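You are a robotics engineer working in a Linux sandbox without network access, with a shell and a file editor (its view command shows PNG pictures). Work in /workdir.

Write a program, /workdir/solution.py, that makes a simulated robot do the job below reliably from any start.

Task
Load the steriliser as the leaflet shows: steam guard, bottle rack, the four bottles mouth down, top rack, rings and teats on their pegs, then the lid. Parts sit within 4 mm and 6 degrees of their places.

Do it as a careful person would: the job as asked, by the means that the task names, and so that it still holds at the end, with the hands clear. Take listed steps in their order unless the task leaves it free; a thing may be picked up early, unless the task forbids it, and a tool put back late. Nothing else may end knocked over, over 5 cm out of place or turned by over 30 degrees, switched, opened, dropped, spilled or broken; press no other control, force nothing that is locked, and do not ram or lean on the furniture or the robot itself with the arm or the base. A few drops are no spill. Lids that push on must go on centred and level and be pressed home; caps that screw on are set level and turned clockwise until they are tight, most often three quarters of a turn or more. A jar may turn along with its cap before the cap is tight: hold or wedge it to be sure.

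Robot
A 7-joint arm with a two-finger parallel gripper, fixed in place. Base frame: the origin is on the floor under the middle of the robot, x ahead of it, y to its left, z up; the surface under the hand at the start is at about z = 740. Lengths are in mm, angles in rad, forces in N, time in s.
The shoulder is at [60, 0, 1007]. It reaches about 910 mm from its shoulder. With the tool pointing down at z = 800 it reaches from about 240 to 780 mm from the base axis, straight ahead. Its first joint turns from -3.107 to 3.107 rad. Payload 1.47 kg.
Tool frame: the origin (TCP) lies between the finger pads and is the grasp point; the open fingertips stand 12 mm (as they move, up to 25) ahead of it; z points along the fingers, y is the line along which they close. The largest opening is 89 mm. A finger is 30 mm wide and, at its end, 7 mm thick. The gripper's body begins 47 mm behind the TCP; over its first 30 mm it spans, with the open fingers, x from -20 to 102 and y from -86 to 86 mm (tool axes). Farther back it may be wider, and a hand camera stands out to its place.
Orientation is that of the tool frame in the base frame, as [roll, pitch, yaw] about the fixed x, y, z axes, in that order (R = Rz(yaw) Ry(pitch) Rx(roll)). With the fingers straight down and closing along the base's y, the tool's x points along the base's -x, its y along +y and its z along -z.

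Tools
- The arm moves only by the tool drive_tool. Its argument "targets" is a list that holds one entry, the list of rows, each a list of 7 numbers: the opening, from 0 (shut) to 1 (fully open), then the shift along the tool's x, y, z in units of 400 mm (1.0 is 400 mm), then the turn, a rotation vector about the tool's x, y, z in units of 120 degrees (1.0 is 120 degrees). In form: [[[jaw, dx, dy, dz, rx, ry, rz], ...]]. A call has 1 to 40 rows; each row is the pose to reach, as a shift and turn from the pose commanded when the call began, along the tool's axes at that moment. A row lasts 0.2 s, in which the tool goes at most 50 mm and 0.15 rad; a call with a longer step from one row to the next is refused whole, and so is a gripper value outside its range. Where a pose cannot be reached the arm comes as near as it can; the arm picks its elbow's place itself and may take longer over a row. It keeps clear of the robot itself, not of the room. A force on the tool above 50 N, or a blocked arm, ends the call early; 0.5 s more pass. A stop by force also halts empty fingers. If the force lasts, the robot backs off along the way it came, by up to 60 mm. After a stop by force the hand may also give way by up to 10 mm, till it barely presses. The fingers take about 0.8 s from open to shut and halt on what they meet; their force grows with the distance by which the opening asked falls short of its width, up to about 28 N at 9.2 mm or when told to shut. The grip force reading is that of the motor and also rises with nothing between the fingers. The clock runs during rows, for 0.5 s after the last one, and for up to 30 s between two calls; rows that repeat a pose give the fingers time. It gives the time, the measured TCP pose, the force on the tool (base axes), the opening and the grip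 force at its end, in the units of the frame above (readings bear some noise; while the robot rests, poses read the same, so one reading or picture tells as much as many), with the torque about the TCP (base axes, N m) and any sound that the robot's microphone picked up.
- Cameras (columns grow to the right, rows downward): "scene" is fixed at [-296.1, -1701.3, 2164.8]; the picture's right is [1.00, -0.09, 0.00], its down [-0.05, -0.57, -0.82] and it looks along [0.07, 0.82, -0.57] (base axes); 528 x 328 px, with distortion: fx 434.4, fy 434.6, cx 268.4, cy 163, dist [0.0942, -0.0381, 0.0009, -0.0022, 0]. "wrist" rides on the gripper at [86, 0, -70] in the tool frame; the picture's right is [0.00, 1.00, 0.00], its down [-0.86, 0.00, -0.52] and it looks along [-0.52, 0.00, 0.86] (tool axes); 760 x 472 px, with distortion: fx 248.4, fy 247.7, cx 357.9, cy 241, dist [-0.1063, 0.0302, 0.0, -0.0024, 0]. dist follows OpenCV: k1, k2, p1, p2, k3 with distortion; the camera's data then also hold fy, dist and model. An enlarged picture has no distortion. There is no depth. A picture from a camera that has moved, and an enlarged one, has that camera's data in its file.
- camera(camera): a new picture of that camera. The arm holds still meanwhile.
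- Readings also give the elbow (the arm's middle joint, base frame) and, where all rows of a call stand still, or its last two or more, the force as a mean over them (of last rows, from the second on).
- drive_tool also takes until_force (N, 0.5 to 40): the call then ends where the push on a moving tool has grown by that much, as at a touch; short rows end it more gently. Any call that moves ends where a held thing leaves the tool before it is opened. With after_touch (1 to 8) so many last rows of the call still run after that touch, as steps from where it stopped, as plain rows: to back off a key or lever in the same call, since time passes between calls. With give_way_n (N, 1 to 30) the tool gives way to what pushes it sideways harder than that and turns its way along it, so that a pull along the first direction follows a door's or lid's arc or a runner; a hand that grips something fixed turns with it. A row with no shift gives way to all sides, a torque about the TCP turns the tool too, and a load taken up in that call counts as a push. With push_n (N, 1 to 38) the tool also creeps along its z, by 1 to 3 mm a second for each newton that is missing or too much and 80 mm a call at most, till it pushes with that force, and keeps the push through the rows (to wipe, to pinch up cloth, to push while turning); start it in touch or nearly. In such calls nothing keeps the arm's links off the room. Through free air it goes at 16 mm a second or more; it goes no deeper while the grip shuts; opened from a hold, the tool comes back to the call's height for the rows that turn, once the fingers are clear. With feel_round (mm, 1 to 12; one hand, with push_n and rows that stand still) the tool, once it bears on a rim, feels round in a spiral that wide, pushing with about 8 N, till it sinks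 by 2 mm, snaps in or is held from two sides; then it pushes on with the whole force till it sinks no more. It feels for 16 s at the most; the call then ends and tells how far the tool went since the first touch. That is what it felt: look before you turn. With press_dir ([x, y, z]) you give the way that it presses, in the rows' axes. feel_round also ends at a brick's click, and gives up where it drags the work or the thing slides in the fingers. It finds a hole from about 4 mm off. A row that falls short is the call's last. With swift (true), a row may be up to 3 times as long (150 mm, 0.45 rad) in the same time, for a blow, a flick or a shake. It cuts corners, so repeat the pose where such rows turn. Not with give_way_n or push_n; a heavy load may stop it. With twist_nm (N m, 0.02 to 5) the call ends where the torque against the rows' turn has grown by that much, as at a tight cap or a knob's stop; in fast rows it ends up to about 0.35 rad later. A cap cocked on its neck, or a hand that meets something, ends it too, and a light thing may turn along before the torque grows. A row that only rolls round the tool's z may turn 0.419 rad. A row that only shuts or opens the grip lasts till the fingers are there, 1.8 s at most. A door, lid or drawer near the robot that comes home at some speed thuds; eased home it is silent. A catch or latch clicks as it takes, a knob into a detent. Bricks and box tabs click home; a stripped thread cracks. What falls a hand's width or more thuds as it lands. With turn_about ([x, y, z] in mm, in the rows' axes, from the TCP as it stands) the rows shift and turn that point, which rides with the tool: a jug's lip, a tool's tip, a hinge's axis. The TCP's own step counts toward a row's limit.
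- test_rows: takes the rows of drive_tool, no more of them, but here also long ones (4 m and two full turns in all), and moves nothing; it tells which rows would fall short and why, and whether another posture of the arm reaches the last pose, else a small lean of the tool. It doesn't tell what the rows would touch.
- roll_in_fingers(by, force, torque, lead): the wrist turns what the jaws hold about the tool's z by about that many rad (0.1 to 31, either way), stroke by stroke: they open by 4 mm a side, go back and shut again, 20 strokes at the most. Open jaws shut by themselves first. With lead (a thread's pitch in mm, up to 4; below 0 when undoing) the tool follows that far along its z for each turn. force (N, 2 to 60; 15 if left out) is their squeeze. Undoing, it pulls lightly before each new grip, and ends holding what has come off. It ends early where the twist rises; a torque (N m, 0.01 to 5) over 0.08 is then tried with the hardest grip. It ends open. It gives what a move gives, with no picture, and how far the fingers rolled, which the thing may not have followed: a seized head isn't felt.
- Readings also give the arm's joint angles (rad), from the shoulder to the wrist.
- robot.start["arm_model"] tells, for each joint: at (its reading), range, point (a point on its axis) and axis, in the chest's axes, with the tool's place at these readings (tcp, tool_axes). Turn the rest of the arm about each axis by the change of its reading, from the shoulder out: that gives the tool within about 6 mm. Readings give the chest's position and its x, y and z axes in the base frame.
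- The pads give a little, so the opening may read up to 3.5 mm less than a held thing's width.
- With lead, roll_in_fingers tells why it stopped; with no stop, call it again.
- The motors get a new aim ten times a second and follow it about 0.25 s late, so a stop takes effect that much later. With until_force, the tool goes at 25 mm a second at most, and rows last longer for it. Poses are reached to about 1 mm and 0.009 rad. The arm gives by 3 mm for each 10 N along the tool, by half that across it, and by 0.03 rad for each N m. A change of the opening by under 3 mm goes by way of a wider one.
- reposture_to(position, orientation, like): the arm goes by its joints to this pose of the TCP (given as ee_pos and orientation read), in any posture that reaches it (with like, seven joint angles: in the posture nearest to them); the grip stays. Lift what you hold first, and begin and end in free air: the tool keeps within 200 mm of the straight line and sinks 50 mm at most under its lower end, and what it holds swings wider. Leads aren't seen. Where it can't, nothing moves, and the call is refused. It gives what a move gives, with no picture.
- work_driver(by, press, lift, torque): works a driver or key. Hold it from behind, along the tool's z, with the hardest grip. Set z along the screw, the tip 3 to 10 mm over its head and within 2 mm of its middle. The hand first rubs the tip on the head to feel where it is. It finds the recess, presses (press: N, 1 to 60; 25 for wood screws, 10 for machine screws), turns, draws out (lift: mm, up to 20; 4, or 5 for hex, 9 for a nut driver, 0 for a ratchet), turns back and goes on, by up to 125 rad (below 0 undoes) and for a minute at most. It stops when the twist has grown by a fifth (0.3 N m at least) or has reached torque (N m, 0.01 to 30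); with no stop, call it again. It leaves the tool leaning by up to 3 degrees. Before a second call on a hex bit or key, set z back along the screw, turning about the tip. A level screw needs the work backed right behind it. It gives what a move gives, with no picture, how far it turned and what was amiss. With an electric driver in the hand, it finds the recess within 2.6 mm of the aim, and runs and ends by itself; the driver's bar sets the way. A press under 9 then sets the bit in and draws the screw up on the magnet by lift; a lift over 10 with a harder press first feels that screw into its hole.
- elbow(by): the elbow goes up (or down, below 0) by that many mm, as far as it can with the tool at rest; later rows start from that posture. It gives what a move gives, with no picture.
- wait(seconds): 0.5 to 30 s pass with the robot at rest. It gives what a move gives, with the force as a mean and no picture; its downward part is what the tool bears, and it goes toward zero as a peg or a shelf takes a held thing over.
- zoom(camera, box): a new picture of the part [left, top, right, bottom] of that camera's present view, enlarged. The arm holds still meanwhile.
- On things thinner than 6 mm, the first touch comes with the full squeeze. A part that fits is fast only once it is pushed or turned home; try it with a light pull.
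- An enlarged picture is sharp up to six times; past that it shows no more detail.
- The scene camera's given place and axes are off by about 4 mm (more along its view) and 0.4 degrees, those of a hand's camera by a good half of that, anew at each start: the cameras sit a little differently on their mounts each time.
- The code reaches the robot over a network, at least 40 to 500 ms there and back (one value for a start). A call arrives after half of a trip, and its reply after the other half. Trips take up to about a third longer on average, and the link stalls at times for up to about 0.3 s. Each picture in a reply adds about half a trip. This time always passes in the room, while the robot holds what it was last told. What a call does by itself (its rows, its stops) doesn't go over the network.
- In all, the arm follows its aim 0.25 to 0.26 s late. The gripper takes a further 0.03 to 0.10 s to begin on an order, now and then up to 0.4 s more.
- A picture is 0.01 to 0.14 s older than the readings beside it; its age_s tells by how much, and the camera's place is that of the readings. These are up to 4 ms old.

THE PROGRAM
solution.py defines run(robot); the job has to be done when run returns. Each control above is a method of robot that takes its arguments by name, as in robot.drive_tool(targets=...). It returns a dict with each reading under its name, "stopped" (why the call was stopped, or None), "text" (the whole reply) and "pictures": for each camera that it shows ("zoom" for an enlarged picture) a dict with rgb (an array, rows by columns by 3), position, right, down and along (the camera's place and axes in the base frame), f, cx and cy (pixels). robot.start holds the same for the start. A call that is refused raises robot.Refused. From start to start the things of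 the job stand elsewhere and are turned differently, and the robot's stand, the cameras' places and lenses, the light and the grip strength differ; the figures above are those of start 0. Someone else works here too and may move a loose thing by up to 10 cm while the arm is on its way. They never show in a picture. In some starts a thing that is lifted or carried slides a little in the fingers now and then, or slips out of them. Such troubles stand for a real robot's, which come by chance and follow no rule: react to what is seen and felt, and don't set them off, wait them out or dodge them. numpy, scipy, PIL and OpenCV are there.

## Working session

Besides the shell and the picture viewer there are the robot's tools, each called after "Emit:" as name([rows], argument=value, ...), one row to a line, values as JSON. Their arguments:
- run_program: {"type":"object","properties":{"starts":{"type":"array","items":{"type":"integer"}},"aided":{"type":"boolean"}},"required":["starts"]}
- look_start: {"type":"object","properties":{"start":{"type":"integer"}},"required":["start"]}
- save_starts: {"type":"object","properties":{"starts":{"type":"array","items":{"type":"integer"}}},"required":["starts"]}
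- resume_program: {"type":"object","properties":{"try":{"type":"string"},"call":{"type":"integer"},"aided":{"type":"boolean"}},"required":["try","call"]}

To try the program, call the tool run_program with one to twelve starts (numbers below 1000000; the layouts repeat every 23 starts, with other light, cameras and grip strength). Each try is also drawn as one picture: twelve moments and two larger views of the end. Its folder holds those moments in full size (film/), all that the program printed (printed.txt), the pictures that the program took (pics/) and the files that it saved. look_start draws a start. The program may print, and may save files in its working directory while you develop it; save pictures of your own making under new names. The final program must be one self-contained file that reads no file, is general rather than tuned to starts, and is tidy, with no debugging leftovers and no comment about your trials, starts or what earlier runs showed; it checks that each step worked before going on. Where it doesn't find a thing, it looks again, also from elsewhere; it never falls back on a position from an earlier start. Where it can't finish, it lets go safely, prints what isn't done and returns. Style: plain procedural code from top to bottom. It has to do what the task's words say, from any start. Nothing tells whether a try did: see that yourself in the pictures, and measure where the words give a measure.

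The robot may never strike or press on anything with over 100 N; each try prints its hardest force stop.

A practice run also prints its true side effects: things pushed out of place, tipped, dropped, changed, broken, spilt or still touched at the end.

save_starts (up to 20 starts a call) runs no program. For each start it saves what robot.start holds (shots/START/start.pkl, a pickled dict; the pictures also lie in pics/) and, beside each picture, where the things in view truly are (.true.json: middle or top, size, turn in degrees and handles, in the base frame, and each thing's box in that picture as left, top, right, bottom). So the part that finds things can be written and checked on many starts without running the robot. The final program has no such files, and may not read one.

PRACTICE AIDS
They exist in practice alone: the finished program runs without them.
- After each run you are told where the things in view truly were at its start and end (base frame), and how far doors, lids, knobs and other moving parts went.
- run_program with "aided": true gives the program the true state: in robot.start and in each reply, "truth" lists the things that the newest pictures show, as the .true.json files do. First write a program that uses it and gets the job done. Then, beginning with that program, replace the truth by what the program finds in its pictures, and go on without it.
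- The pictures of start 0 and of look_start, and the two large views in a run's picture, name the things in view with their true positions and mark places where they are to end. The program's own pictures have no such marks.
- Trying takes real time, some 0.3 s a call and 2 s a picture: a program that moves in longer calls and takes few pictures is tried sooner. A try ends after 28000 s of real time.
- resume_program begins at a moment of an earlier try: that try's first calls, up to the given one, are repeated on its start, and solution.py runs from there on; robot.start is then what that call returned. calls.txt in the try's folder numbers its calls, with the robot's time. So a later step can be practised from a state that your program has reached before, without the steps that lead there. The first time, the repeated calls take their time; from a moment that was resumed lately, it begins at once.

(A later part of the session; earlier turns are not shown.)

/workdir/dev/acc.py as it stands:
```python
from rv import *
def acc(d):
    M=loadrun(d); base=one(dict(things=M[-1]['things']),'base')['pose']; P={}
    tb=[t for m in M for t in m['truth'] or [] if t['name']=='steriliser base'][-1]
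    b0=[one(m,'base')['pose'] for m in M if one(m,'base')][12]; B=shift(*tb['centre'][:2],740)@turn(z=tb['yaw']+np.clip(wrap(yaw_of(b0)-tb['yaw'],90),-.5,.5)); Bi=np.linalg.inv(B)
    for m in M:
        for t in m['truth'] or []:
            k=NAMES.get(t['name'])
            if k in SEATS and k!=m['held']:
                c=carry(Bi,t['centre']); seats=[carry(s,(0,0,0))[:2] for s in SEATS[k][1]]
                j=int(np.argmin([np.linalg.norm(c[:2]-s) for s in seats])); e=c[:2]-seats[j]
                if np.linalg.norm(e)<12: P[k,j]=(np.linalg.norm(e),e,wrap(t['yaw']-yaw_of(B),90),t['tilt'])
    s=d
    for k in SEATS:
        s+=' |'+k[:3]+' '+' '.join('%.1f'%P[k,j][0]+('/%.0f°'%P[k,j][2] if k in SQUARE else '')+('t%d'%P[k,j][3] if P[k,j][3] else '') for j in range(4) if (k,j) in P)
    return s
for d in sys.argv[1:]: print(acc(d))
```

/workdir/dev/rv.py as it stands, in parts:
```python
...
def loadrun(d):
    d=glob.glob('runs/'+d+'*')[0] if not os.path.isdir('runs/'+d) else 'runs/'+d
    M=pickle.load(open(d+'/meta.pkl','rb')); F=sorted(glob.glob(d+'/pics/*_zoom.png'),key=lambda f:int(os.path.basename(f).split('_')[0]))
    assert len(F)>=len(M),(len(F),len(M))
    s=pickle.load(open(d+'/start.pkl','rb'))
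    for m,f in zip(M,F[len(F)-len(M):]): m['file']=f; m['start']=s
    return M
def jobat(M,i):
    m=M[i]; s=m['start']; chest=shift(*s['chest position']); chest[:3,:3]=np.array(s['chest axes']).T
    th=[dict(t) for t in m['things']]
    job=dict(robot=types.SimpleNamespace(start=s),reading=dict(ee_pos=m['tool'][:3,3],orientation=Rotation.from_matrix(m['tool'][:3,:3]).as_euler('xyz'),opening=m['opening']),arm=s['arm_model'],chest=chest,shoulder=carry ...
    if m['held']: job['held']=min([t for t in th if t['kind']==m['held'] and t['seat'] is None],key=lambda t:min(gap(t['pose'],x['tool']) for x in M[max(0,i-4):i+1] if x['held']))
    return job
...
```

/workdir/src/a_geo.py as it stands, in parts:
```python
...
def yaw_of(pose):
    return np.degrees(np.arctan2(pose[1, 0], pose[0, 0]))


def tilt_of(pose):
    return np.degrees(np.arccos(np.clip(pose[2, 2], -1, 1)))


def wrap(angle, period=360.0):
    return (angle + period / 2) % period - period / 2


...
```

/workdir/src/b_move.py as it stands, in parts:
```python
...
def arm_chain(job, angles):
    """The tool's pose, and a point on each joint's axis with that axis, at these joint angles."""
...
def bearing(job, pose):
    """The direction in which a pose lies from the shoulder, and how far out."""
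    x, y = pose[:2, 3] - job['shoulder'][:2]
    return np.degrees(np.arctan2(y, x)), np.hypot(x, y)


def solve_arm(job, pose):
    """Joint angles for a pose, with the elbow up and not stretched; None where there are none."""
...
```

Emit:
run_program(starts=[26,48,27,30], aided=true)

```text
start 26: the program ran to its end; ended at 1524 s after 1013 calls; force stops 0; side effects: none; picture: runs/030_start26/film.png
truly, at the start (base frame, mm): steriliser base middle [309.0, 330.0, 769.0], turned 33.0 degrees; steam guard middle [297.0, 563.0, 753.0], turned 171.0 degrees; bottle rack middle [128.0, 463.0, 817.0], turned -45.0 degrees; top rack middle [4.0, 588.0, 761.0], turned -45.0 degrees; steriliser lid middle [144.0, 709.0, 848.0], turned -45.0 degrees; washed bottle middle [544.0, 194.0, 800.0], turned -82.0 degrees; washed ring middle [509.0, 413.0, 750.0], turned 131.0 degrees; washed teat middle [429.0, 481.0, 758.0], turned -140.0 degrees; washed bottle middle [355.0, 93.0, 796.0], turned 72.0 degrees; washed ring middle [610.0, 69.0, 754.0], turned -67.0 degrees; washed bottle middle [678.0, 328.0, 796.0], turned -50.0 degrees; washed ring middle [676.0, -68.0, 750.0], turned -111.0 degrees; washed teat middle [609.0, 169.0, 762.0], turned -46.0 degrees; washed bottle middle [789.0, 191.0, 796.0], turned 44.0 degrees; washed ring middle [431.0, 40.0, 750.0], turned 124.0 degrees; washed teat middle [587.0, 423.0, 758.0], turned -57.0 degrees
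truly, at the end (base frame, mm): steriliser base middle [309.0, 330.0, 769.0], turned 33.0 degrees; bottle rack middle [310.0, 331.0, 863.0], turned -57.0 degrees; top rack middle [310.0, 332.0, 929.0], turned -147.0 degrees; steriliser lid middle [309.0, 331.0, 894.0], turned -57.0 degrees; washed bottle middle [252.0, 344.0, 851.0], turned -79.0 degrees; washed ring middle [323.0, 396.0, 926.0], turned 59.0 degrees; washed teat middle [357.0, 363.0, 934.0], turned -83.0 degrees; washed bottle middle [298.0, 275.0, 851.0], turned 129.0 degrees; washed ring middle [297.0, 268.0, 926.0], turned -22.0 degrees; washed teat middle [282.0, 378.0, 934.0], turned -80.0 degrees; washed bottle middle [369.0, 318.0, 851.0], turned -1.0 degrees; washed ring middle [245.0, 345.0, 926.0], turned -21.0 degrees; washed teat middle [339.0, 284.0, 934.0], turned -60.0 degrees; washed ring middle [375.0, 317.0, 926.0], turned 156.0 degrees; washed teat middle [265.0, 302.0, 934.0], turned 4.0 degrees

start 48: the program ran to its end; ended at 1018 s after 823 calls; force stops 0; side effects: none; picture: runs/030_start48/film.png
truly, at the start (base frame, mm): steriliser base middle [544.0, 112.0, 769.0], turned -88.0 degrees; steam guard middle [657.0, 312.0, 753.0], turned -11.0 degrees; bottle rack middle [419.0, 333.0, 817.0], turned -89.0 degrees; top rack middle [418.0, 509.0, 761.0], turned -89.0 degrees; steriliser lid middle [603.0, 498.0, 848.0], turned -89.0 degrees; washed bottle middle [401.0, -61.0, 800.0], turned 170.0 degrees; washed ring middle [389.0, 154.0, 750.0], turned -129.0 degrees; washed teat middle [665.0, -95.0, 758.0], turned -30.0 degrees; washed bottle middle [495.0, -274.0, 800.0], turned -137.0 degrees; washed ring middle [497.0, -171.0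, 754.0], turned 37.0 degrees; washed bottle middle [580.0, -209.0, 800.0], turned -90.0 degrees; washed ring middle [711.0, -235.0, 750.0], turned -87.0 degrees; washed teat middle [673.0, -168.0, 758.0], turned 171.0 degrees; washed bottle middle [677.0, -23.0, 796.0], turned 5.0 degrees; washed ring middle [575.0, -401.0, 750.0], turned -104.0 degrees; washed teat middle [608.0, -29.0, 762.0], turned 56.0 degrees
truly, at the end (base frame, mm): steriliser base middle [544.0, 112.0, 769.0], turned -88.0 degrees; bottle rack middle [543.0, 110.0, 863.0], turned -88.0 degrees; top rack middle [542.0, 110.0, 929.0], turned -178.0 degrees; steriliser lid middle [545.0, 113.0, 894.0], turned -88.0 degrees; washed bottle middle [499.0, 150.0, 851.0], turned 171.0 degrees; washed ring middle [497.0, 61.0, 926.0], turned -109.0 degrees; washed teat middle [487.0, 108.0, 934.0], turned 64.0 degrees; washed ring middle [493.0, 155.0, 926.0], turned 98.0 degrees; washed teat middle [544.0, 56.0, 934.0], turned -36.0 degrees; washed bottle middle [503.0, 67.0, 851.0], turned -22.0 degrees; washed ring middle [591.0, 63.0, 926.0], turned -25.0 degrees; washed teat middle [596.0, 111.0, 934.0], turned -91.0 degrees; washed bottle middle [586.0, 69.0, 851.0], turned 60.0 degrees; washed ring middle [588.0, 157.0, 926.0], turned -72.0 degrees; washed teat middle [541.0, 164.0, 934.0], turned 171.0 degrees

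start 27: the program ran to its end; ended at 1226 s after 861 calls; force stops 0; side effects: none; picture: runs/030_start27/film.png
truly, at the start (base frame, mm): steriliser base middle [451.0, 381.0, 769.0], turned -41.0 degrees; steam guard middle [276.0, 614.0, 753.0], turned -136.0 degrees; bottle rack middle [188.0, 479.0, 817.0], turned -45.0 degrees; top rack middle [62.0, 603.0, 761.0], turned -45.0 degrees; steriliser lid middle [201.0, 725.0, 848.0], turned -45.0 degrees; washed bottle middle [817.0, 306.0, 796.0], turned 88.0 degrees; washed ring middle [571.0, 209.0, 754.0], turned -41.0 degrees; washed teat middle [618.0, 262.0, 762.0], turned 89.0 degrees; washed bottle middle [648.0, 340.0, 796.0], turned -9.0 degrees; washed ring middle [540.0, 18.0, 750.0], turned -81.0 degrees; washed teat middle [358.0, 290.0, 758.0], turned 4.0 degrees; washed bottle middle [556.0, 478.0, 796.0], turned -50.0 degrees; washed ring middle [369.0, 204.0, 750.0], turned -46.0 degrees; washed bottle middle [773.0, 6.0, 796.0], turned 45.0 degrees; washed ring middle [871.0, 125.0, 750.0], turned 33.0 degrees; washed teat middle [639.0, 187.0, 762.0], turned 21.0 degrees
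truly, at the end (base frame, mm): steriliser base middle [451.0, 381.0, 769.0], turned -41.0 degrees; bottle rack middle [450.0, 381.0, 863.0], turned -41.0 degrees; top rack middle [451.0, 381.0, 929.0], turned -131.0 degrees; steriliser lid middle [451.0, 382.0, 894.0], turned -41.0 degrees; washed ring middle [445.0, 447.0, 926.0], turned -57.0 degrees; washed teat middle [492.0, 346.0, 934.0], turned 144.0 degrees; washed bottle middle [510.0, 384.0, 851.0], turned 88.0 degrees; washed ring middle [384.0, 376.0, 926.0], turned -38.0 degrees; washed teat middle [415.0, 339.0, 934.0], turned -31.0 degrees; washed bottle middle [455.0, 321.0, 851.0], turned -2.0 degrees; washed ring middle [517.0, 386.0, 926.0], turned 44.0 degrees; washed teat middle [487.0, 422.0, 934.0], turned 155.0 degrees; washed ring middle [456.0, 314.0, 926.0], turned 34.0 degrees; washed teat middle [409.0, 417.0, 934.0], turned 34.0 degrees

start 30: the program ran to its end; ended at 1480 s after 986 calls; force stops 0; side effects: none; picture: runs/030_start30/film.png
truly, at the start (base frame, mm): steriliser base middle [346.0, 308.0, 769.0], turned 116.0 degrees; steam guard middle [274.0, 571.0, 753.0], turned -69.0 degrees; bottle rack middle [163.0, 428.0, 817.0], turned -45.0 degrees; top rack middle [39.0, 552.0, 761.0], turned -45.0 degrees; steriliser lid middle [179.0, 674.0, 848.0], turned -45.0 degrees; washed bottle middle [545.0, 221.0, 800.0], turned -101.0 degrees; washed ring middle [548.0, 428.0, 750.0], turned 9.0 degrees; washed teat middle [500.0, 148.0, 762.0], turned -118.0 degrees; washed bottle middle [618.0, 370.0, 796.0], turned 141.0 degrees; washed ring middle [687.0, 254.0, 750.0], turned 13.0 degrees; washed teat middle [539.0, -86.0, 758.0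], turned 25.0 degrees; washed bottle middle [718.0, -35.0, 796.0], turned -138.0 degrees; washed ring middle [403.0, 73.0, 750.0], turned 108.0 degrees; washed teat middle [786.0, 12.0, 758.0], turned 121.0 degrees; washed bottle middle [857.0, 226.0, 796.0], turned 140.0 degrees; washed ring middle [478.0, -24.0, 750.0], turned 80.0 degrees
truly, at the end (base frame, mm): steriliser base middle [346.0, 308.0, 769.0], turned 116.0 degrees; bottle rack middle [346.0, 309.0, 863.0], turned -64.0 degrees; top rack middle [347.0, 310.0, 929.0], turned -155.0 degrees; steriliser lid middle [346.0, 308.0, 894.0], turned -64.0 degrees; washed ring middle [325.0, 247.0, 926.0], turned -17.0 degrees; washed teat middle [396.0, 333.0, 934.0], turned -32.0 degrees; washed bottle middle [403.0, 289.0, 851.0], turned 169.0 degrees; washed ring middle [284.0, 331.0, 926.0], turned 43.0 degrees; washed teat middle [371.0, 260.0, 934.0], turned 71.0 degrees; washed ring middle [370.0, 373.0, 926.0], turned 55.0 degrees; washed teat middle [298.0, 286.0, 934.0], turned -145.0 degrees; washed bottle middle [327.0, 254.0, 851.0], turned -170.0 degrees; washed ring middle [409.0, 288.0, 926.0], turned 124.0 degrees; washed teat middle [323.0, 359.0, 934.0], turned -134.0 degrees
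```

```bash
cd /workdir; export OMP_NUM_THREADS=1; for r in 26 48 27 30; do echo == $r; grep "TIP\|SHORT\|False\|check_seat None\|STOP\|Traceback\|stand_at\|set_upright\|thud\|> take_stock" runs/030_start$r/log.txt | cut -c1-220; done; python dev/acc.py 030_start26 030_start48 030_start27 030_start30
```

```text
== 26
   0 #2   p-1  > take_stock 
 332 #229 p45  TIP bottle [151.5 454.1 785.1] twist 152.86266467636182
 332 #229 p45  > take_stock 
 408 #270 p56  > set_upright lying bottle[186.4 494.5 744. ]
 452 #296 p61    fit lying bottle set_upright q0.42 d [-0.3  0.  -0.5] [0.  1.6 0. ] true[-0.3 -0.3 -0.5] tilt 1
 452 #296 p61  > stand_at 
 464 #301 p61  < stand_at None F [-0.6, 0.2, -0.1] op 58.8
 468 #303 p61  SHORT [ 251.4  561.7 1059.7] time_s: 467.6 | ee_pos: [250.1, 560.3, 1012.0] | orientation: [-3.14, 0.698, 0.164] | wrist_force: [1.1, -0.3, -0.2] | mean force: [-0.11, -0.17, 0.04] | moment: [0.01, -0.01, 
 468 #303 p61  < set_upright None F [1.1, -0.3, -0.2] op 88.6
 468 #303 p61  > take_stock 
 470 #305 p61  SHORT [ 250.1  560.3 1130. ] time_s: 469.8 | ee_pos: [249.9, 559.2, 1014.0] | orientation: [-3.138, 0.698, 0.164] | wrist_force: [0.2, 0.0, -0.1] | mean force: [-0.19, -0.25, -0.38] | moment: [0.01, 0.01, 
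 978 #666 p130 TIP teat [483.9 116.2 776.5] twist -100.18135450568876
 978 #666 p130 > take_stock 
1054 #710 p142 > set_upright lying teat[482.6 137.6 744. ]
1105 #739 p147   fit lying teat set_upright q0.96 d [-0.1  0.2 -0.3] [ 0.3  0.3 -0. ] true[-0.2 -0.7  1.8] tilt 26
1105 #739 p147 > stand_at 
1105 #740 p147 STOP drive_tool stopped in row 5: the arm was blocked (forearm on something outside); the commanded pose is now the measured one
1109 #741 p147 STOP drive_tool stopped in row 3: the arm was blocked (forearm on something outside); the commanded pose is now the measured one
1111 #742 p147 STOP drive_tool stopped in row 4: the arm was blocked (forearm on something outside); the commanded pose is now the measured one
1112 #743 p147 TEXT drive_tool  -0.3, 1006.7] chest axes: [[1.0, 0.0, 0.0003], [0.0, 1.0, 0.0003], [-0.0003, -0.0003, 1.0]] heard: thud hardest press of base, trunk or arm so far: 70 N stops so far: 3
1117 #745 p147 < stand_at None F [-1.0, 0.3, 0.7] op 39.2
1120 #746 p147 < set_upright None F [-0.6, -0.1, 0.5] op 88.7
1120 #746 p147 > take_stock 
1268 #850 p170 > take_stock 
1322 #884 p180 > set_upright lying teat[ -1.2 651.2 744. ]
1358 #903 p185   fit lying teat set_upright q0.89 d [ 0.1 -0.1  0.1] [ 0.4 -1.8  0. ] true[ 258.7 -197.3  -18.1] tilt 0
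1358 #903 p185   fit lying teat set_upright q0.89 d [ 0.1 -0.2  5.1] [ 0.4 -1.7  0. ] true[ 258.6 -197.3  -18.1] tilt 0
1358 #903 p185 > stand_at 
1369 #908 p185 < stand_at None F [0.5, -0.2, 0.0] op 38.1
1372 #909 p185 < set_upright None F [0.3, 0.5, 0.1] op 89.0
1372 #909 p185 > take_stock 
1374 #911 p185 SHORT [   8.8  587.9 1130. ] time_s: 1374.3 | ee_pos: [8.8, 587.3, 1031.6] | orientation: [-3.138, 0.365, 2.381] | wrist_force: [0.5, 0.3, 0.2] | mean force: [0.13, -0.18, 0.03] | moment: [-0.02, -0.01, 0.
== 48
   0 #2   p-1  > take_stock 
 312 #250 p45  TIP bottle [401.6 368.8 785.1] twist 106.4372796487753
 312 #250 p45  > take_stock 
 376 #291 p56  > set_upright lying bottle[455.1 349.8 744. ]
 417 #314 p61    fit lying bottle set_upright q1.00 d [-0.5 -0.5 -0.5] [ 0.   0.9 -0. ] true[0.4 0.1 0. ] tilt 0
 417 #314 p61  > stand_at 
 427 #319 p61  < stand_at None F [0.3, 0.1, 0.8] op 58.6
 429 #320 p61  < set_upright None F [-0.8, -0.3, 0.0] op 88.8
 429 #320 p61  > take_stock 
 845 #680 p126 NO TIP teat
 893 #721 p133 NO TIP teat
 934 #757 p140 NO TIP teat
== 27
   0 #2   p-1  > take_stock 
 326 #225 p45  TIP bottle [141.8 366.8 785.1] twist 160.58054415624588
 326 #225 p45  > take_stock 
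 392 #262 p56  > set_upright lying bottle[172.6 418.5 744. ]
 431 #284 p61    fit lying bottle set_upright q0.83 d [ 0.1 -0.4 -0. ] [-0.  -0.2  0. ] true[-0.5  0.1  1.1] tilt 0
 431 #284 p61    fit lying bottle set_upright q0.76 d [ 0.  -0.3  4.7] [-0.  -0.8  0. ] true[-0.4 -0.   1.6] tilt 0
 431 #284 p61    fit lying bottle set_upright q0.60 d [ 1.1 -2.   2.6] [-0.  -3.2  0. ] true[-1.5  1.6  9.8] tilt 0
 431 #284 p61  > stand_at 
 444 #289 p61  < stand_at None F [-0.8, 0.0, 0.5] op 59.5
 447 #291 p61  SHORT [ 645.8   73.9 1058.8] time_s: 447.0 | ee_pos: [645.1, 73.9, 1007.1] | orientation: [-3.133, 0.68, -0.913] | wrist_force: [0.6, 0.4, -0.3] | mean force: [0.14, -0.12, 0.05] | moment: [-0.02, 0.0, -0.
 447 #291 p61  < set_upright None F [0.6, 0.4, -0.3] op 88.0
 447 #291 p61  > take_stock 
 921 #661 p137 TIP teat [117.4 529.  776.5] twist 110.70527624780073
 921 #661 p137 > take_stock 
 985 #697 p148 > set_upright lying teat[137.4 535.  744. ]
1029 #720 p153   fit lying teat set_upright q0.96 d [ 0.2  0.2 -0.5] [-0.   0.5 -0. ] true[-0.7 -0.7  2.1] tilt 26
1029 #720 p153 > stand_at 
1041 #725 p153 < stand_at None F [-0.1, -0.2, -0.6] op 38.3
1044 #726 p153 < set_upright None F [-0.6, -1.3, 0.2] op 89.1
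1044 #726 p153 > take_stock 
== 30
   0 #3   p-1  > take_stock 
 257 #163 p31  TIP bottle [150.7 456.  785.1] twist 136.84760199869748
 257 #163 p31  > take_stock 
 357 #216 p44  > set_upright lying bottle[193.3 492.  744. ]
 402 #238 p49    fit lying bottle set_upright q1.00 d [ 0.1  0.  -0. ] [ 0. -0.  0.] true[-0.1  0.6 -0.4] tilt 1
 402 #238 p49  > stand_at 
 413 #243 p49  < stand_at None F [-0.2, 0.6, 0.7] op 58.8
 416 #244 p49  < set_upright None F [0.6, 0.2, -0.3] op 88.7
 416 #244 p49  > take_stock 
1012 #674 p125 TIP teat [760.1 -18.6 772.5] twist -126.53105687508423
1012 #674 p125 > take_stock 
1045 #696 p130 SHORT [ 215.7  599.9 1130. ] time_s: 1045.4 | ee_pos: [211.4, 608.2, 1130.4] | orientation: [-3.14, -0.522, 1.318] | wrist_force: [0.0, -0.4, -0.1] | mean force: [-0.13, 0.07, -0.04] | moment: [0.0, 0.01, 
1106 #725 p138 > set_upright lying teat[772.6  -2.  740. ]
1150 #747 p143   fit lying teat set_upright q0.96 d [0.1 0.  0. ] [ 0.1 -0.  -0. ] true[-0.6  0.2  1.2] tilt 26
1150 #747 p143 > stand_at 
1163 #753 p143 < stand_at None F [0.3, 0.6, 0.2] op 38.5
1166 #754 p143 < set_upright None F [-0.1, -0.3, 1.0] op 88.4
1166 #754 p143 > take_stock 
030_start26 |gua 1.4 |rac 1.4/0° |bot 2.0 1.5 3.5 2.2 |top 2.2/0° |rin 1.2 3.7 1.1 1.8 |tea 3.8 2.8 3.0 0.6 |lid 1.0/0°
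030_start48 |gua 1.0 |rac 2.2/-0° |bot 3.0 2.1 2.8 1.6 |top 2.8/-0° |rin 4.1 3.2 3.9 2.9 |tea 2.3 3.1 4.2 2.8 |lid 1.4/-0°
030_start27 |gua 1.4 |rac 1.0/-0° |bot 1.6 0.9 0.4 1.0 |top 0.0/-0° |rin 0.3 0.8 0.9 0.8 |tea 1.1 0.3 0.8 0.3 |lid 1.0/-0°
030_start30 |gua 1.4 |rac 1.0/0° |bot 1.2 2.2 1.3 2.2 |top 2.2/-1° |rin 1.1 2.2 2.0 3.0 |tea 2.1 2.4 1.3 |lid 0.0/0°
```

```bash
cd /workdir; export OMP_NUM_THREADS=1; python dev/acc.py $(ls runs | grep "^01[5-9]\|^02[02-9]") 2>&1 | cut -c1-200
```

```text
015_start26 |gua 1.0 |rac 0.0/0° |bot 1.0 1.3 0.1 1.9 |top 0.0/0° |rin 0.4 1.3 0.4 1.4 |tea 1.5 0.7 0.8 1.5 |lid 1.0/0°
015_start27 |gua 1.0 |rac 1.0/-0° |bot 1.3 0.9 0.9 1.3 |top 0.0/-1° |rin 3.0 2.1 1.3 3.1 |tea 2.8 1.4 1.2 1.2 |lid 1.0/-0°
015_start28 |gua 1.0 |rac 2.2/0° |bot 3.2 1.8 2.2 1.8 |top 2.2/0° |rin 2.3 2.8 3.2 2.4 |tea 1.9 2.1 2.3 |lid 1.0/0°
015_start29 |gua 0.0 |rac 1.4/-0° |bot 0.9 1.4 0.9 1.3 |top 1.4/-0° |rin 1.7 1.0 1.8 2.3 |tea 1.2 0.5 2.5 |lid 1.0/-0°
015_start30 |gua 0.0 |rac 2.2/0° |bot 1.5 3.5 3.0 2.4 |top 2.2/2° |rin 1.4 5.7 4.2 2.4 |tea 1.9 4.3 1.7 |lid 2.2/0°
015_start31 |gua 1.0 |rac 1.4/-0° |bot 2.2 3.0 3.2 1.4 |top 1.4/-1° |rin 1.8 0.8 2.3 2.3 |tea 2.7 2.9 1.8 |lid 1.4/-0°
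015_start32 |gua 1.0 |rac 1.0/0° |bot 0.4 0.6 1.7 0.6 |top 1.0/-1° |rin 1.4 1.5 3.0 1.3 |tea 0.6 0.6 0.6 1.5 |lid 1.0/0°
015_start34 |gua 1.4 |rac 2.2/-0° |bot 2.5 2.8 3.3 2.9 |top 2.2/-1° |rin 2.6 1.2 3.8 2.8 |tea 3.2 2.0 1.4 |lid 1.0/-0°
015_start44 |gua 1.0 |rac 1.0/-0° |bot 1.5 0.7 0.8 1.6 |top 1.0/-1° |rin 1.4 2.4 1.4 0.7 |tea 1.0 2.5 1.0 |lid 1.4/-0°
015_start46 |gua 1.0 |rac 1.0/-0° |bot 2.3 1.7 1.3 1.1 |top 1.0/1° |rin 1.7 2.3 2.3 0.6 |tea 2.2 1.5 0.8 |lid 1.4/-0°
015_start47 |gua 1.4 |rac 1.0/0° |bot 0.8 1.6 1.4 2.8 |top 1.4/0° |rin 1.8 2.7 0.9 1.8 |tea 1.1 1.9 1.8 |lid 1.4/0°
015_start48 |gua 1.0 |rac 1.4/-0° |bot 1.6 2.6 2.1 1.5 |top 1.4/-0° |rin 1.8 1.7 1.8 1.4 |tea 2.0 1.4 1.0 1.0 |lid 1.0/-0°
016_start35 |gua 1.0 |rac 1.4/0° |bot 1.9 2.4 2.3 1.7 |top 1.4/0° |rin 1.2 2.2 3.2 |tea  |lid 
016_start36 |gua 1.0 |rac 1.0/0° |bot 0.7 1.6 0.7 0.7 |top 1.4/0° |rin 1.6 0.6 0.9 1.3 |tea 1.8 2.4 1.0 1.6 |lid 1.4/0°
016_start52 |gua 0.0 |rac 1.0/-0° |bot 1.6 1.3 1.6 0.5 |top 1.4/-0° |rin 2.5 0.9 1.3 1.7 |tea 2.1 2.5 1.7 |lid 1.0/-0°
016_start53 |gua 1.4 |rac 1.0/0° |bot 2.3 2.0 1.2 0.7 |top 1.0/0° |rin 2.0 1.7 2.1 1.0 |tea 1.0 2.0 1.3 |lid 2.0/0°
016_start56 |gua 1.0 |rac 1.0/0° |bot 0.5 1.1 1.1 0.5 |top 1.0/0° |rin 1.7 1.3 1.3 1.6 |tea 1.1 0.4 1.1 0.4 |lid 1.0/0°
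016_start60 |gua 1.0 |rac 2.2/0° |bot 1.9 2.1 2.7 2.1 |top 2.2/1° |rin 3.2 1.4 2.4 2.4 |tea 1.0 2.9 2.2 |lid 2.2/0°
016_start61 |gua 1.0 |rac 1.0/-0° |bot 1.8 1.6 0.6 1.3 |top 0.0/-0° |rin 0.5 0.6 1.7 0.6 |tea 1.6 0.2 1.0 2.0 |lid 1.4/-0°
016_start62 |gua 1.0 |rac 1.4/-0° |bot 2.8 1.6 2.7 2.9 |top 2.2/-0° |rin 2.7 0.9 2.6 3.1 |tea 2.9 2.2 3.9 |lid 2.2/-0°
016_start63 |gua 0.0 |rac 1.4/0° |bot 1.8 1.5 1.1 1.1 |top 1.4/-0° |rin 2.6 1.4 2.1 1.6 |tea 0.7 1.3 0.4 |lid 1.0/0°
016_start64 |gua 0.0 |rac 1.4/0° |bot 2.1 2.5 2.4 2.0 |top 1.4/0° |rin 2.2 2.1 1.7 2.0 |tea 2.8 1.3 2.6 |lid 1.0/0°
016_start65 |gua 0.0 |rac 1.0/0° |bot 1.3 2.3 2.4 1.3 |top 2.2/0° |rin 2.0 1.6 1.0 2.6 |tea 0.7 2.9 1.8 0.5 |lid 1.0/0°
016_start66 |gua 1.4 |rac 1.4/-0° |bot 1.8 1.8 2.5 2.8 |top 2.2/-1° |rin 2.1 4.3 2.2 3.0 |tea 2.0 4.1 3.0 |lid 1.0/-0°
Traceback (most recent call last):
  File "/workdir/dev/acc.py", line 17, in <module>
    for d in sys.argv[1:]: print(acc(d))
                                 ~~~^^^
  File "/workdir/dev/acc.py", line 3, in acc
    M=loadrun(d); base=one(dict(things=M[-1]['things']),'base')['pose']; P={}
  File "/workdir/dev/rv.py", line 4, in loadrun
    M=pickle.load(open(d+'/meta.pkl','rb')); F=sorted(glob.glob(d+'/pics/*_zoom.png'),key=lambda f:int(os.path.basename(f).split('_')[0]))
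                  ~~~~^^^^^^^^^^^^^^^^^^^^
FileNotFoundError: [Errno 2] No such file or directory: 'runs/017_start65/meta.pkl'
```

```bash
cd /workdir; grep -n "" runs/030_start26/log.txt | sed -n '/ 978 #666/,/1120 #746 p147 > take/p' | cut -c1-330; sed -n 736,747p runs/030_start26/calls.txt | cut -c1-400
```

```text
343: 978 #666 p130 TIP teat [483.9 116.2 776.5] twist -100.18135450568876
344: 978 #666 p130 > take_stock 
345: 978 #666 p130 > straighten_arm 
346: 985 #669 p130 < straighten_arm None F [-0.2, 1.1, -0.7] op 89.1
347:1004 #685 p135   fit rack tray review q0.83 d [0.4 0.5 0. ] [ 0.  0. -0.] 
348:1004 #685 p135   fit draining tray review q0.88 d [ 0. -0.  0.] [ 0.  0. -0.] 
349:1004 #685 p135   fit base review q0.86 d [-1.1  0.8  0. ] [0.  0.  0.2] 
350:1010 #689 p136 > straighten_arm 
351:1014 #691 p136 < straighten_arm None F [0.8, -0.4, 0.1] op 89.1
352:1025 #700 p139   fit rack tray review q0.79 d [-0.5 -0.4  0. ] [0. 0. 0.] 
353:1025 #700 p139   fit draining tray review q0.81 d [0.3 0.4 0. ] [0.  0.  0.1] 
354:1025 #700 p139   fit leaflet review q0.70 d [-0.3  0.2  0. ] [ 0.   0.  -0.1] 
355:1025 #700 p139   fit lid review q0.78 d [-0.2  0.4  0. ] [0.  0.  0.2] 
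356:1025 #700 p139   fit teat review q0.94 d [-0.   0.1  0. ] [0. 0. 0.] 
357:1025 #700 p139   fit teat review q0.00 d [0. 0. 0.] [ 0.  0. -0.] 
358:1025 #700 p139   fit teat review q0.67 d [0.8 1.3 0. ] [0. 0. 0.] 
359:1025 #700 p139 < take_stock None F [-0.6, -0.7, 0.4] op 89.1
360:1025 #700 p139 > look_closely teat[754.6  41.6 740. ]
361:1035 #703 p140 < look_closely None F [0.2, -0.2, 0.7] op 89.1
362:1035 #703 p140 > look_closely teat[429.1 485.8 740. ]
363:1046 #707 p141 < look_closely None F [-0.2, 0.1, 0.6] op 89.1
364:1046 #707 p141 > look_closely lying teat[483.3 138.7 744. ]
365:1054 #710 p142 < look_closely None F [-0.5, 0.7, -0.7] op 89.1
366:1054 #710 p142 > set_upright lying teat[482.6 137.6 744. ]
367:1054 #710 p142 > straighten_arm 
368:1069 #712 p142 < straighten_arm None F [-0.1, 0.1, 0.3] op 89.1
369:1069 #712 p142 > take lying teat[482.6 137.6 744. ]
370:1074 #715 p143   fit lying teat still_there q0.92 d [ 0.   0.1 -0. ] [-0.  -1.6 -0.1] true[ 0.4 -0.  -0.1] tilt 109
371:1077 #718 p144   fit lying teat still_there q0.86 d [ 0.1 -0.2  0.1] [ 0.  -0.3  0. ] true[ 0.3  0.1 -0.2] tilt 109
372:1086 #726 p145   fit lying teat still_there q0.85 d [-0.  -0.2  0.2] [ 0.  -0.2 -0. ] true[ 0.3  0.2 -0.3] tilt 109
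373:1096 #736 p146   fit lying teat take q0.95 d [ 0.1  2.  -0.6] [0.4 3.3 0. ] true[ 0.2 -1.4 -0.2] tilt 109
374:1096 #736 p146 < take True F [-0.2, 0.4, 0.9] op 29.7
375:1105 #739 p147   fit lying teat set_upright q0.96 d [-0.1  0.2 -0.3] [ 0.3  0.3 -0. ] true[-0.2 -0.7  1.8] tilt 26
376:1105 #739 p147 > stand_at 
377:1105 #740 p147 STOP drive_tool stopped in row 5: the arm was blocked (forearm on something outside); the commanded pose is now the measured one
378:1109 #741 p147 STOP drive_tool stopped in row 3: the arm was blocked (forearm on something outside); the commanded pose is now the measured one
379:1111 #741 p147 > lower 
380:1111 #742 p147 STOP drive_tool stopped in row 4: the arm was blocked (forearm on something outside); the commanded pose is now the measured one
381:1112 #742 p147 < lower 149.67134376651347 F [0.0, 0.4, 0.2] op 29.7
382:1112 #742 p147 > let_go 
383:1112 #743 p147 TEXT drive_tool  -0.3, 1006.7] chest axes: [[1.0, 0.0, 0.0003], [0.0, 1.0, 0.0003], [-0.0003, -0.0003, 1.0]] heard: thud hardest press of base, trunk or arm so far: 70 N stops so far: 3
384:1117 #745 p147 < let_go None F [-1.0, 0.3, 0.7] op 39.2
385:1117 #745 p147 < stand_at None F [-1.0, 0.3, 0.7] op 39.2
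386:1120 #746 p147 < set_upright None F [-0.6, -0.1, 0.5] op 88.7
387:1120 #746 p147 > take_stock 
736 1096.3 s zoom
737 1103.9 s drive_tool
738 1105.1 s wait
739 1105.3 s zoom
740 1109.3 s drive_tool
741 1111.0 s drive_tool
742 1112.5 s drive_tool
743 1113.6 s drive_tool
744 1115.5 s drive_tool
745 1116.7 s wait
746 1119.6 s drive_tool
747 1120.7 s drive_tool
```

```bash
cd /workdir; export OMP_NUM_THREADS=1; cat dev/rv.py; python - <<'EOF'
import sys; sys.path.insert(0,'dev')
from rv import *
M=loadrun('030_start26')
for i in (143,146,147,148):
    m=M[i]; print(i,m['tool'][:3,3].round(),'yaw',round(yaw_of(m['tool'])),'tilt',round(180-tilt_of(m['tool'])),m['joints'])
    job=jobat(M,i); print('  solve',np.round(solve_arm(job,m['tool']),2) if solve_arm(job,m['tool']) is not None else None, bearing(job,m['tool']))
    print('  real joints', arm_chain(job,np.array(m['joints']))[1].round().tolist())
for t in M[147]['things']: print(t['kind'],t['pose'][:3,3].round(),round(yaw_of(t['pose'])))
EOF
```

```text
from vis import *
def loadrun(d):
    d=glob.glob('runs/'+d+'*')[0] if not os.path.isdir('runs/'+d) else 'runs/'+d
    M=pickle.load(open(d+'/meta.pkl','rb')); F=sorted(glob.glob(d+'/pics/*_zoom.png'),key=lambda f:int(os.path.basename(f).split('_')[0]))
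    assert len(F)>=len(M),(len(F),len(M))
    s=pickle.load(open(d+'/start.pkl','rb'))
    for m,f in zip(M,F[len(F)-len(M):]): m['file']=f; m['start']=s
    return M
def jobat(M,i):
    m=M[i]; s=m['start']; chest=shift(*s['chest position']); chest[:3,:3]=np.array(s['chest axes']).T
    th=[dict(t) for t in m['things']]
    job=dict(robot=types.SimpleNamespace(start=s),reading=dict(ee_pos=m['tool'][:3,3],orientation=Rotation.from_matrix(m['tool'][:3,:3]).as_euler('xyz'),opening=m['opening']),arm=s['arm_model'],chest=chest,shoulder=carry(chest,s['arm_model']['point'][0]),jaw=m['opening'],held=None,grip=m['grip'],things=th,skew=m['skew'],cast=m['cast'],mount=m['mount'],mounts=[m['mount']]*(i+1))
    if m['held']: job['held']=min([t for t in th if t['kind']==m['held'] and t['seat'] is None],key=lambda t:min(gap(t['pose'],x['tool']) for x in M[max(0,i-4):i+1] if x['held']))
    return job
def picat(job,M,i): m=M[i]; return make_picture(job,dict(m['pic'],rgb=rgb(m)),m['tool'],m['opening'])
def label(im,t): cv2.putText(im,str(t),(8,28),0,0.9,(0,255,255),2); return im
if __name__=='__main__':
    ims=[]
    for a in sys.argv[1:]:
        p=a.split(':'); M=loadrun(p[0])
        for i in p[1].split(','):
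            i=int(i); job=jobat(M,i); pic=picat(job,M,i)
            if len(p)>2:
                T=[t for t in job['things'] if t['kind']==p[2]]
                if job['held'] and job['held']['kind']==p[2]: ims.append(label(draw(job,pic,p[2],pic['tool']@job['grip'],gain=1.3),i)); continue
                t=min(T,key=lambda t:np.linalg.norm(project(job,pic,t['pose'][:3,3])-[380,236])); ims.append(label(draw(job,screened(job,pic,t),p[2],t['pose'],gain=1.3),i))
            else: ims.append(label(np.clip(pic['rgb'][:,:,::-1]*1.3,0,255).astype(np.uint8).copy(),i))
    sheet(ims,min(3,len(ims)),600)
143 [482. 139. 854.] yaw -84 tilt 20 [0.054, 0.08, 0.133, 2.327, 0.501, 0.773, 1.281]
  solve [0.18 0.08 0.   2.33 0.51 0.78 1.27] (np.float64(18.18204299501149), np.float64(444.17784726390846))
  real joints [[60.0, 0.0, 1007.0], [60.0, 0.0, 1007.0], [83.0, 1.0, 1299.0], [135.0, 11.0, 1295.0], [417.0, 66.0, 1093.0], [417.0, 66.0, 1093.0], [487.0, 87.0, 994.0]]
146 [483. 139. 802.] yaw -84 tilt 18 [0.079, 0.199, 0.14, 2.347, 0.501, 0.623, 1.271]
  solve [0.22 0.2  0.   2.35 0.54 0.64 1.24] (np.float64(18.170352077404395), np.float64(445.09532686830136))
  real joints [[60.0, 0.0, 1007.0], [60.0, 0.0, 1007.0], [118.0, 5.0, 1294.0], [168.0, 16.0, 1284.0], [417.0, 77.0, 1044.0], [417.0, 77.0, 1044.0], [488.0, 93.0, 945.0]]
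147 [ 18. 564. 950.] yaw 90 tilt 65 [0.768, 0.084, 0.876, 2.269, -2.859, 0.332, 2.841]
  solve [ 1.72  0.24  0.    2.55  0.19 -0.78 -0.07] (np.float64(94.21992382577336), np.float64(565.332645439833))
  real joints [[60.0, 0.0, 1007.0], [60.0, 0.0, 1007.0], [78.0, 17.0, 1299.0], [74.0, 69.0, 1296.0], [41.0, 371.0, 1119.0], [41.0, 371.0, 1119.0], [18.0, 428.0, 1012.0]]
148 [ 239. -277. 1151.] yaw -57 tilt 33 [0.033, -1.171, -0.456, 2.398, -0.806, 1.401, 0.688]
  solve [-1.   -0.95  0.    2.46  0.    1.04 -0.01] (np.float64(-57.10933419176549), np.float64(329.99553027275994))
  real joints [[60.0, 0.0, 1007.0], [60.0, 0.0, 1007.0], [-210.0, -9.0, 1121.0], [-191.0, -31.0, 1164.0], [98.0, -149.0, 1325.0], [98.0, -149.0, 1325.0], [194.0, -208.0, 1276.0]]
rack tray [134. 596. 740.] 135
draining tray [545. 164. 740.] -45
base [309. 330. 740.] 32
leaflet [585. 492. 740.] -47
lid [143. 710. 744.] 45
rack [310. 331. 790.] 32
top rack [309. 328. 912.] -57
bottle [321. 388. 795.] 51
bottle [252. 343. 795.] 2
guard [310. 331. 768.] -10
ring [374. 315. 916.] 33
ring [244. 342. 916.] 87
ring [323. 394. 916.] -75
ring [295. 263. 916.] 39
teat [340. 282. 916.] -9
bottle [298. 273. 795.] 56
bottle [368. 318. 795.] 80
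teat [753.  39. 740.] 0
teat [429. 481. 740.] 0
lying teat [ 18. 597. 945.] 92
```

View /workdir/runs/030_start26/film.png

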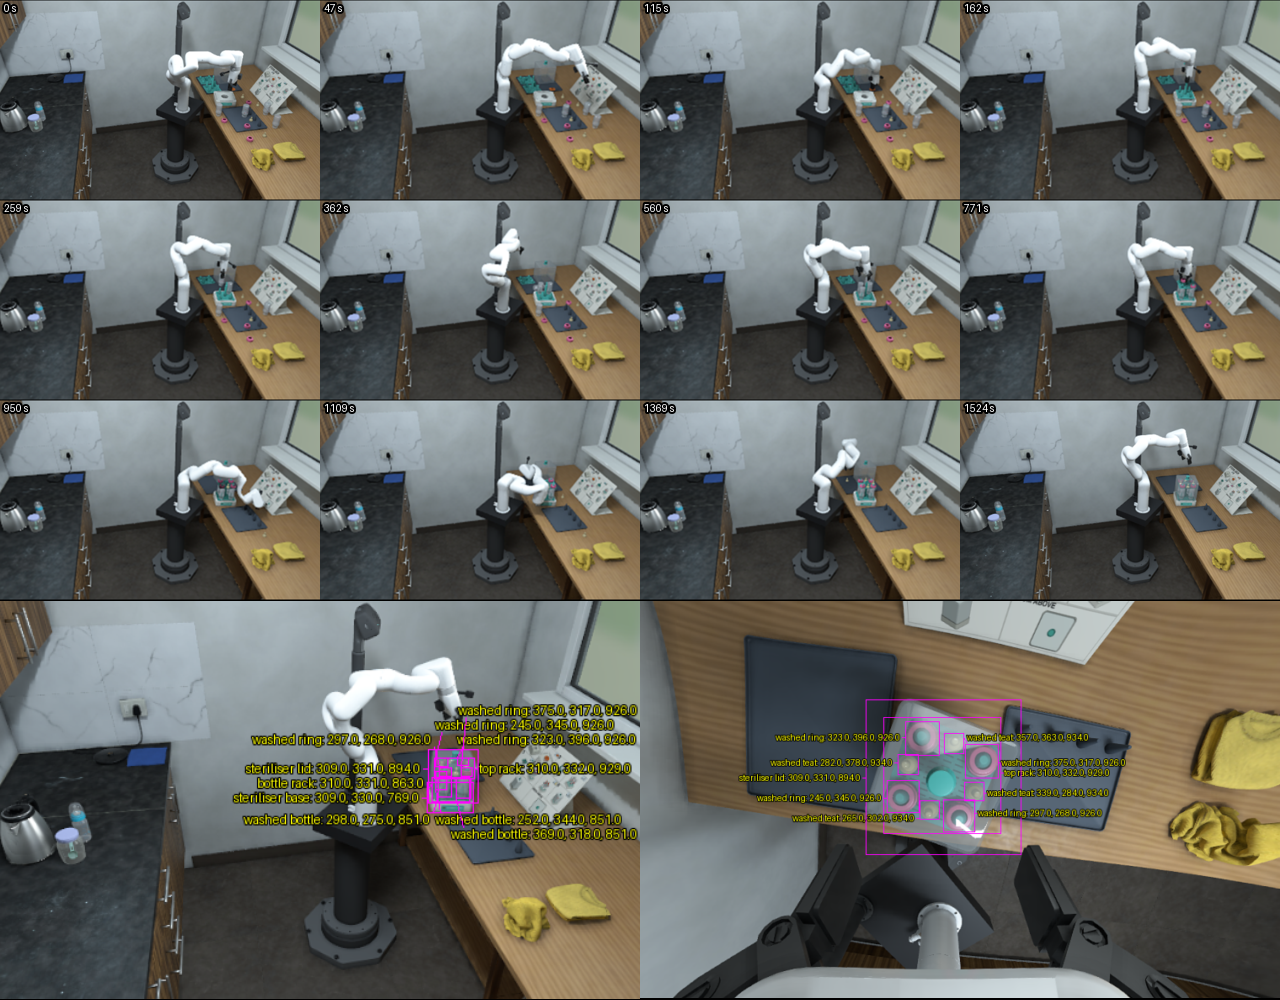

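```bash
cd /workdir; export OMP_NUM_THREADS=1; python - <<'EOF'
import sys,glob,os; sys.path.insert(0,'dev')
from rv import *
for d in sorted(glob.glob('runs/02[789]*')+glob.glob('runs/030*')):
    M=loadrun(os.path.basename(d))
    for i,m in enumerate(M):
        if m['held'] and m['held'].startswith('lying'):
            job=jobat(M,i); s=solve_arm(job,m['tool'])
            print(d[5:],i,m['held'],'out %.0f z %.0f'%(bearing(job,m['tool'])[1],m['tool'][2,3]),'twist %.0f'%wrap(yaw_of(m['tool'])-bearing(job,m['tool'])[0]),'lean %.0f'%np.degrees(np.arcsin(m['tool'][2,0])),np.round(m['joints'],2).tolist(),np.round(s,2).tolist() if s is not None else None)
print(M[0]['start']['arm_model']['range'])
EOF
```

```text
028_start46 126 lying teat out 314 z 793 twist -64 lean -29 [-1.78, 0.12, 0.96, 2.54, 0.37, 0.89, 0.61] [-0.82, 0.07, 0.0, 2.54, 0.49, 0.92, 0.51]
028_start46 127 lying teat out 668 z 955 twist 41 lean 55 [-0.51, 1.18, 1.39, 1.87, -0.83, 0.37, -0.47] [0.59, 0.4, 0.0, 1.81, 1.34, 0.69, -1.86]
029_start26 58 lying bottle out 522 z 798 twist 138 lean -21 [0.96, 0.39, 0.53, 2.19, -0.98, 0.54, -1.57] [1.47, 0.33, 0.0, 2.23, -0.7, 0.41, -1.74]
029_start26 59 lying bottle out 475 z 1020 twist -0 lean 70 [0.82, -0.53, 0.77, 2.58, 2.69, 0.32, -2.38] [1.52, -0.19, 0.0, 2.87, -0.02, -0.77, 0.02]
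029_start46 54 lying bottle out 406 z 798 twist -117 lean -21 [-0.04, 0.09, -0.49, 2.54, 0.82, 0.53, 1.24] [-0.54, 0.08, 0.0, 2.55, 0.76, 0.5, 1.28]
029_start46 55 lying bottle out 576 z 1018 twist 1 lean 70 [-1.1, -0.92, 1.5, 2.4, -0.7, -1.04, 1.28] [0.85, 0.1, 0.0, 2.53, -0.02, -0.7, 0.01]
029_start47 60 lying bottle out 577 z 798 twist 148 lean -21 [0.88, 0.46, -0.18, 2.08, -0.4, 0.34, -2.16] [0.71, 0.45, 0.0, 2.06, -0.58, 0.37, -2.04]
029_start47 61 lying bottle out 513 z 1021 twist -1 lean 70 [1.36, -0.82, -1.34, 2.63, 0.72, -1.07, -1.13] [-0.37, -0.08, 0.0, 2.74, 0.05, -0.74, -0.02]
029_start47 124 lying ring out 388 z 800 twist -61 lean -23 [0.29, 0.2, 0.04, 2.32, 0.4, 0.92, 0.63] [0.33, 0.2, 0.0, 2.32, 0.41, 0.92, 0.62]
029_start47 125 lying ring out 488 z 955 twist 0 lean 45 [-0.42, -0.18, -0.13, 2.62, -0.89, -0.13, 0.75] [-0.39, -0.2, 0.0, 2.7, -0.08, -0.14, 0.07]
029_start47 232 lying teat out 621 z 803 twist -23 lean 50 [0.56, 0.53, 0.17, 1.98, -2.05, 0.44, 2.32] [0.71, 0.53, 0.0, 1.97, -2.05, 0.37, 2.37]
029_start47 233 lying teat out 578 z 952 twist 50 lean -35 [0.69, 0.95, 0.6, 0.79, -0.81, 2.03, -0.6] [0.93, 0.87, 0.0, 0.83, -0.4, 1.9, -0.74]
029_start48 60 lying bottle out 512 z 799 twist 116 lean -21 [0.42, 0.39, 0.51, 2.15, -0.89, 0.7, -1.25] [0.9, 0.34, 0.0, 2.17, -0.66, 0.58, -1.4]
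029_start48 61 lying bottle out 462 z 1020 twist 0 lean 70 [-0.05, -0.67, 0.89, 2.64, 2.57, 0.36, -2.13] [0.76, -0.24, 0.0, 2.92, 0.02, -0.76, -0.01]
030_start26 60 lying bottle out 481 z 803 twist -26 lean 51 [1.14, 0.21, 0.3, 2.48, -2.23, 0.58, 2.62] [1.44, 0.2, 0.0, 2.48, -2.23, 0.53, 2.67]
030_start26 61 lying bottle out 592 z 1013 twist -68 lean -40 [0.85, 0.83, 0.34, 0.82, 0.36, 1.85, 1.11] [1.0, 0.81, 0.0, 0.82, 0.58, 1.9, 1.02]
030_start26 146 lying teat out 445 z 802 twist -102 lean -18 [0.08, 0.2, 0.14, 2.35, 0.5, 0.62, 1.27] [0.22, 0.2, 0.0, 2.35, 0.54, 0.64, 1.24]
030_start26 147 lying teat out 565 z 950 twist -4 lean 65 [0.77, 0.08, 0.88, 2.27, -2.86, 0.33, 2.84] [1.72, 0.24, 0.0, 2.55, 0.19, -0.78, -0.07]
030_start26 184 lying teat out 654 z 801 twist 5 lean 60 [0.87, 0.84, 0.8, 1.88, -2.98, 0.39, 2.37] [1.6, 0.8, 0.0, 2.1, -0.19, -0.81, 0.05]
030_start26 185 lying teat out 592 z 954 twist 41 lean -25 [1.42, 0.99, 0.92, 0.79, -0.9, 2.0, -0.39] [1.77, 0.84, 0.0, 0.85, -0.25, 1.82, -0.62]
030_start27 60 lying bottle out 404 z 812 twist -15 lean 42 [1.18, -0.01, 0.13, 2.64, -2.49, 0.24, 2.69] [1.31, -0.01, 0.0, 2.64, -2.49, 0.24, 2.69]
030_start27 61 lying bottle out 590 z 1014 twist -65 lean -40 [0.02, 0.91, -0.4, 0.68, 0.86, 2.06, 0.93] [-0.12, 0.87, 0.0, 0.72, 0.58, 1.97, 1.01]
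030_start27 152 lying teat out 540 z 802 twist 109 lean -18 [1.64, 0.43, -0.14, 2.02, -0.42, 0.66, -1.49] [1.51, 0.43, 0.0, 2.01, -0.5, 0.68, -1.43]
030_start27 153 lying teat out 665 z 950 twist -13 lean 65 [2.13, 0.69, -1.03, 1.78, 3.04, 0.09, -2.41] [1.16, 0.34, 0.0, 1.91, -2.39, 0.31, 2.51]
030_start30 48 lying bottle out 480 z 799 twist 137 lean -21 [1.28, 0.23, 0.1, 2.38, -0.82, 0.38, -1.63] [1.38, 0.22, 0.0, 2.38, -0.78, 0.36, -1.66]
030_start30 49 lying bottle out 585 z 1020 twist -7 lean 70 [0.22, 0.39, 1.24, 2.4, 0.66, -0.87, -0.71] [1.15, -0.01, 0.0, 2.18, -2.71, 0.27, 2.76]
030_start30 142 lying teat out 712 z 798 twist -127 lean -19 [0.02, 0.92, -0.14, 1.22, 0.52, 0.88, 1.85] [-0.07, 0.91, 0.0, 1.24, 0.37, 0.85, 1.92]
030_start30 143 lying teat out 605 z 948 twist -19 lean 65 [1.36, 0.17, -0.17, 2.15, -2.28, 0.42, 2.51] [1.19, 0.17, 0.0, 2.16, -2.27, 0.44, 2.49]
030_start48 60 lying bottle out 515 z 797 twist 108 lean -21 [0.47, 0.42, 0.46, 2.09, -0.84, 0.77, -1.14] [0.9, 0.38, 0.0, 2.11, -0.62, 0.66, -1.28]
030_start48 61 lying bottle out 599 z 1019 twist -1 lean 70 [-0.38, 0.34, 1.14, 2.42, 0.37, -0.73, -0.52] [0.6, 0.16, 0.0, 2.44, 0.02, -0.68, -0.01]
[[-3.05433, 3.05433], [-2.02458, 2.05949], [-3.05433, 3.05433], [-0.05236, 3.15905], [-3.05433, 3.05433], [-1.65806, 3.10669], [-3.05433, 3.05433]]
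```

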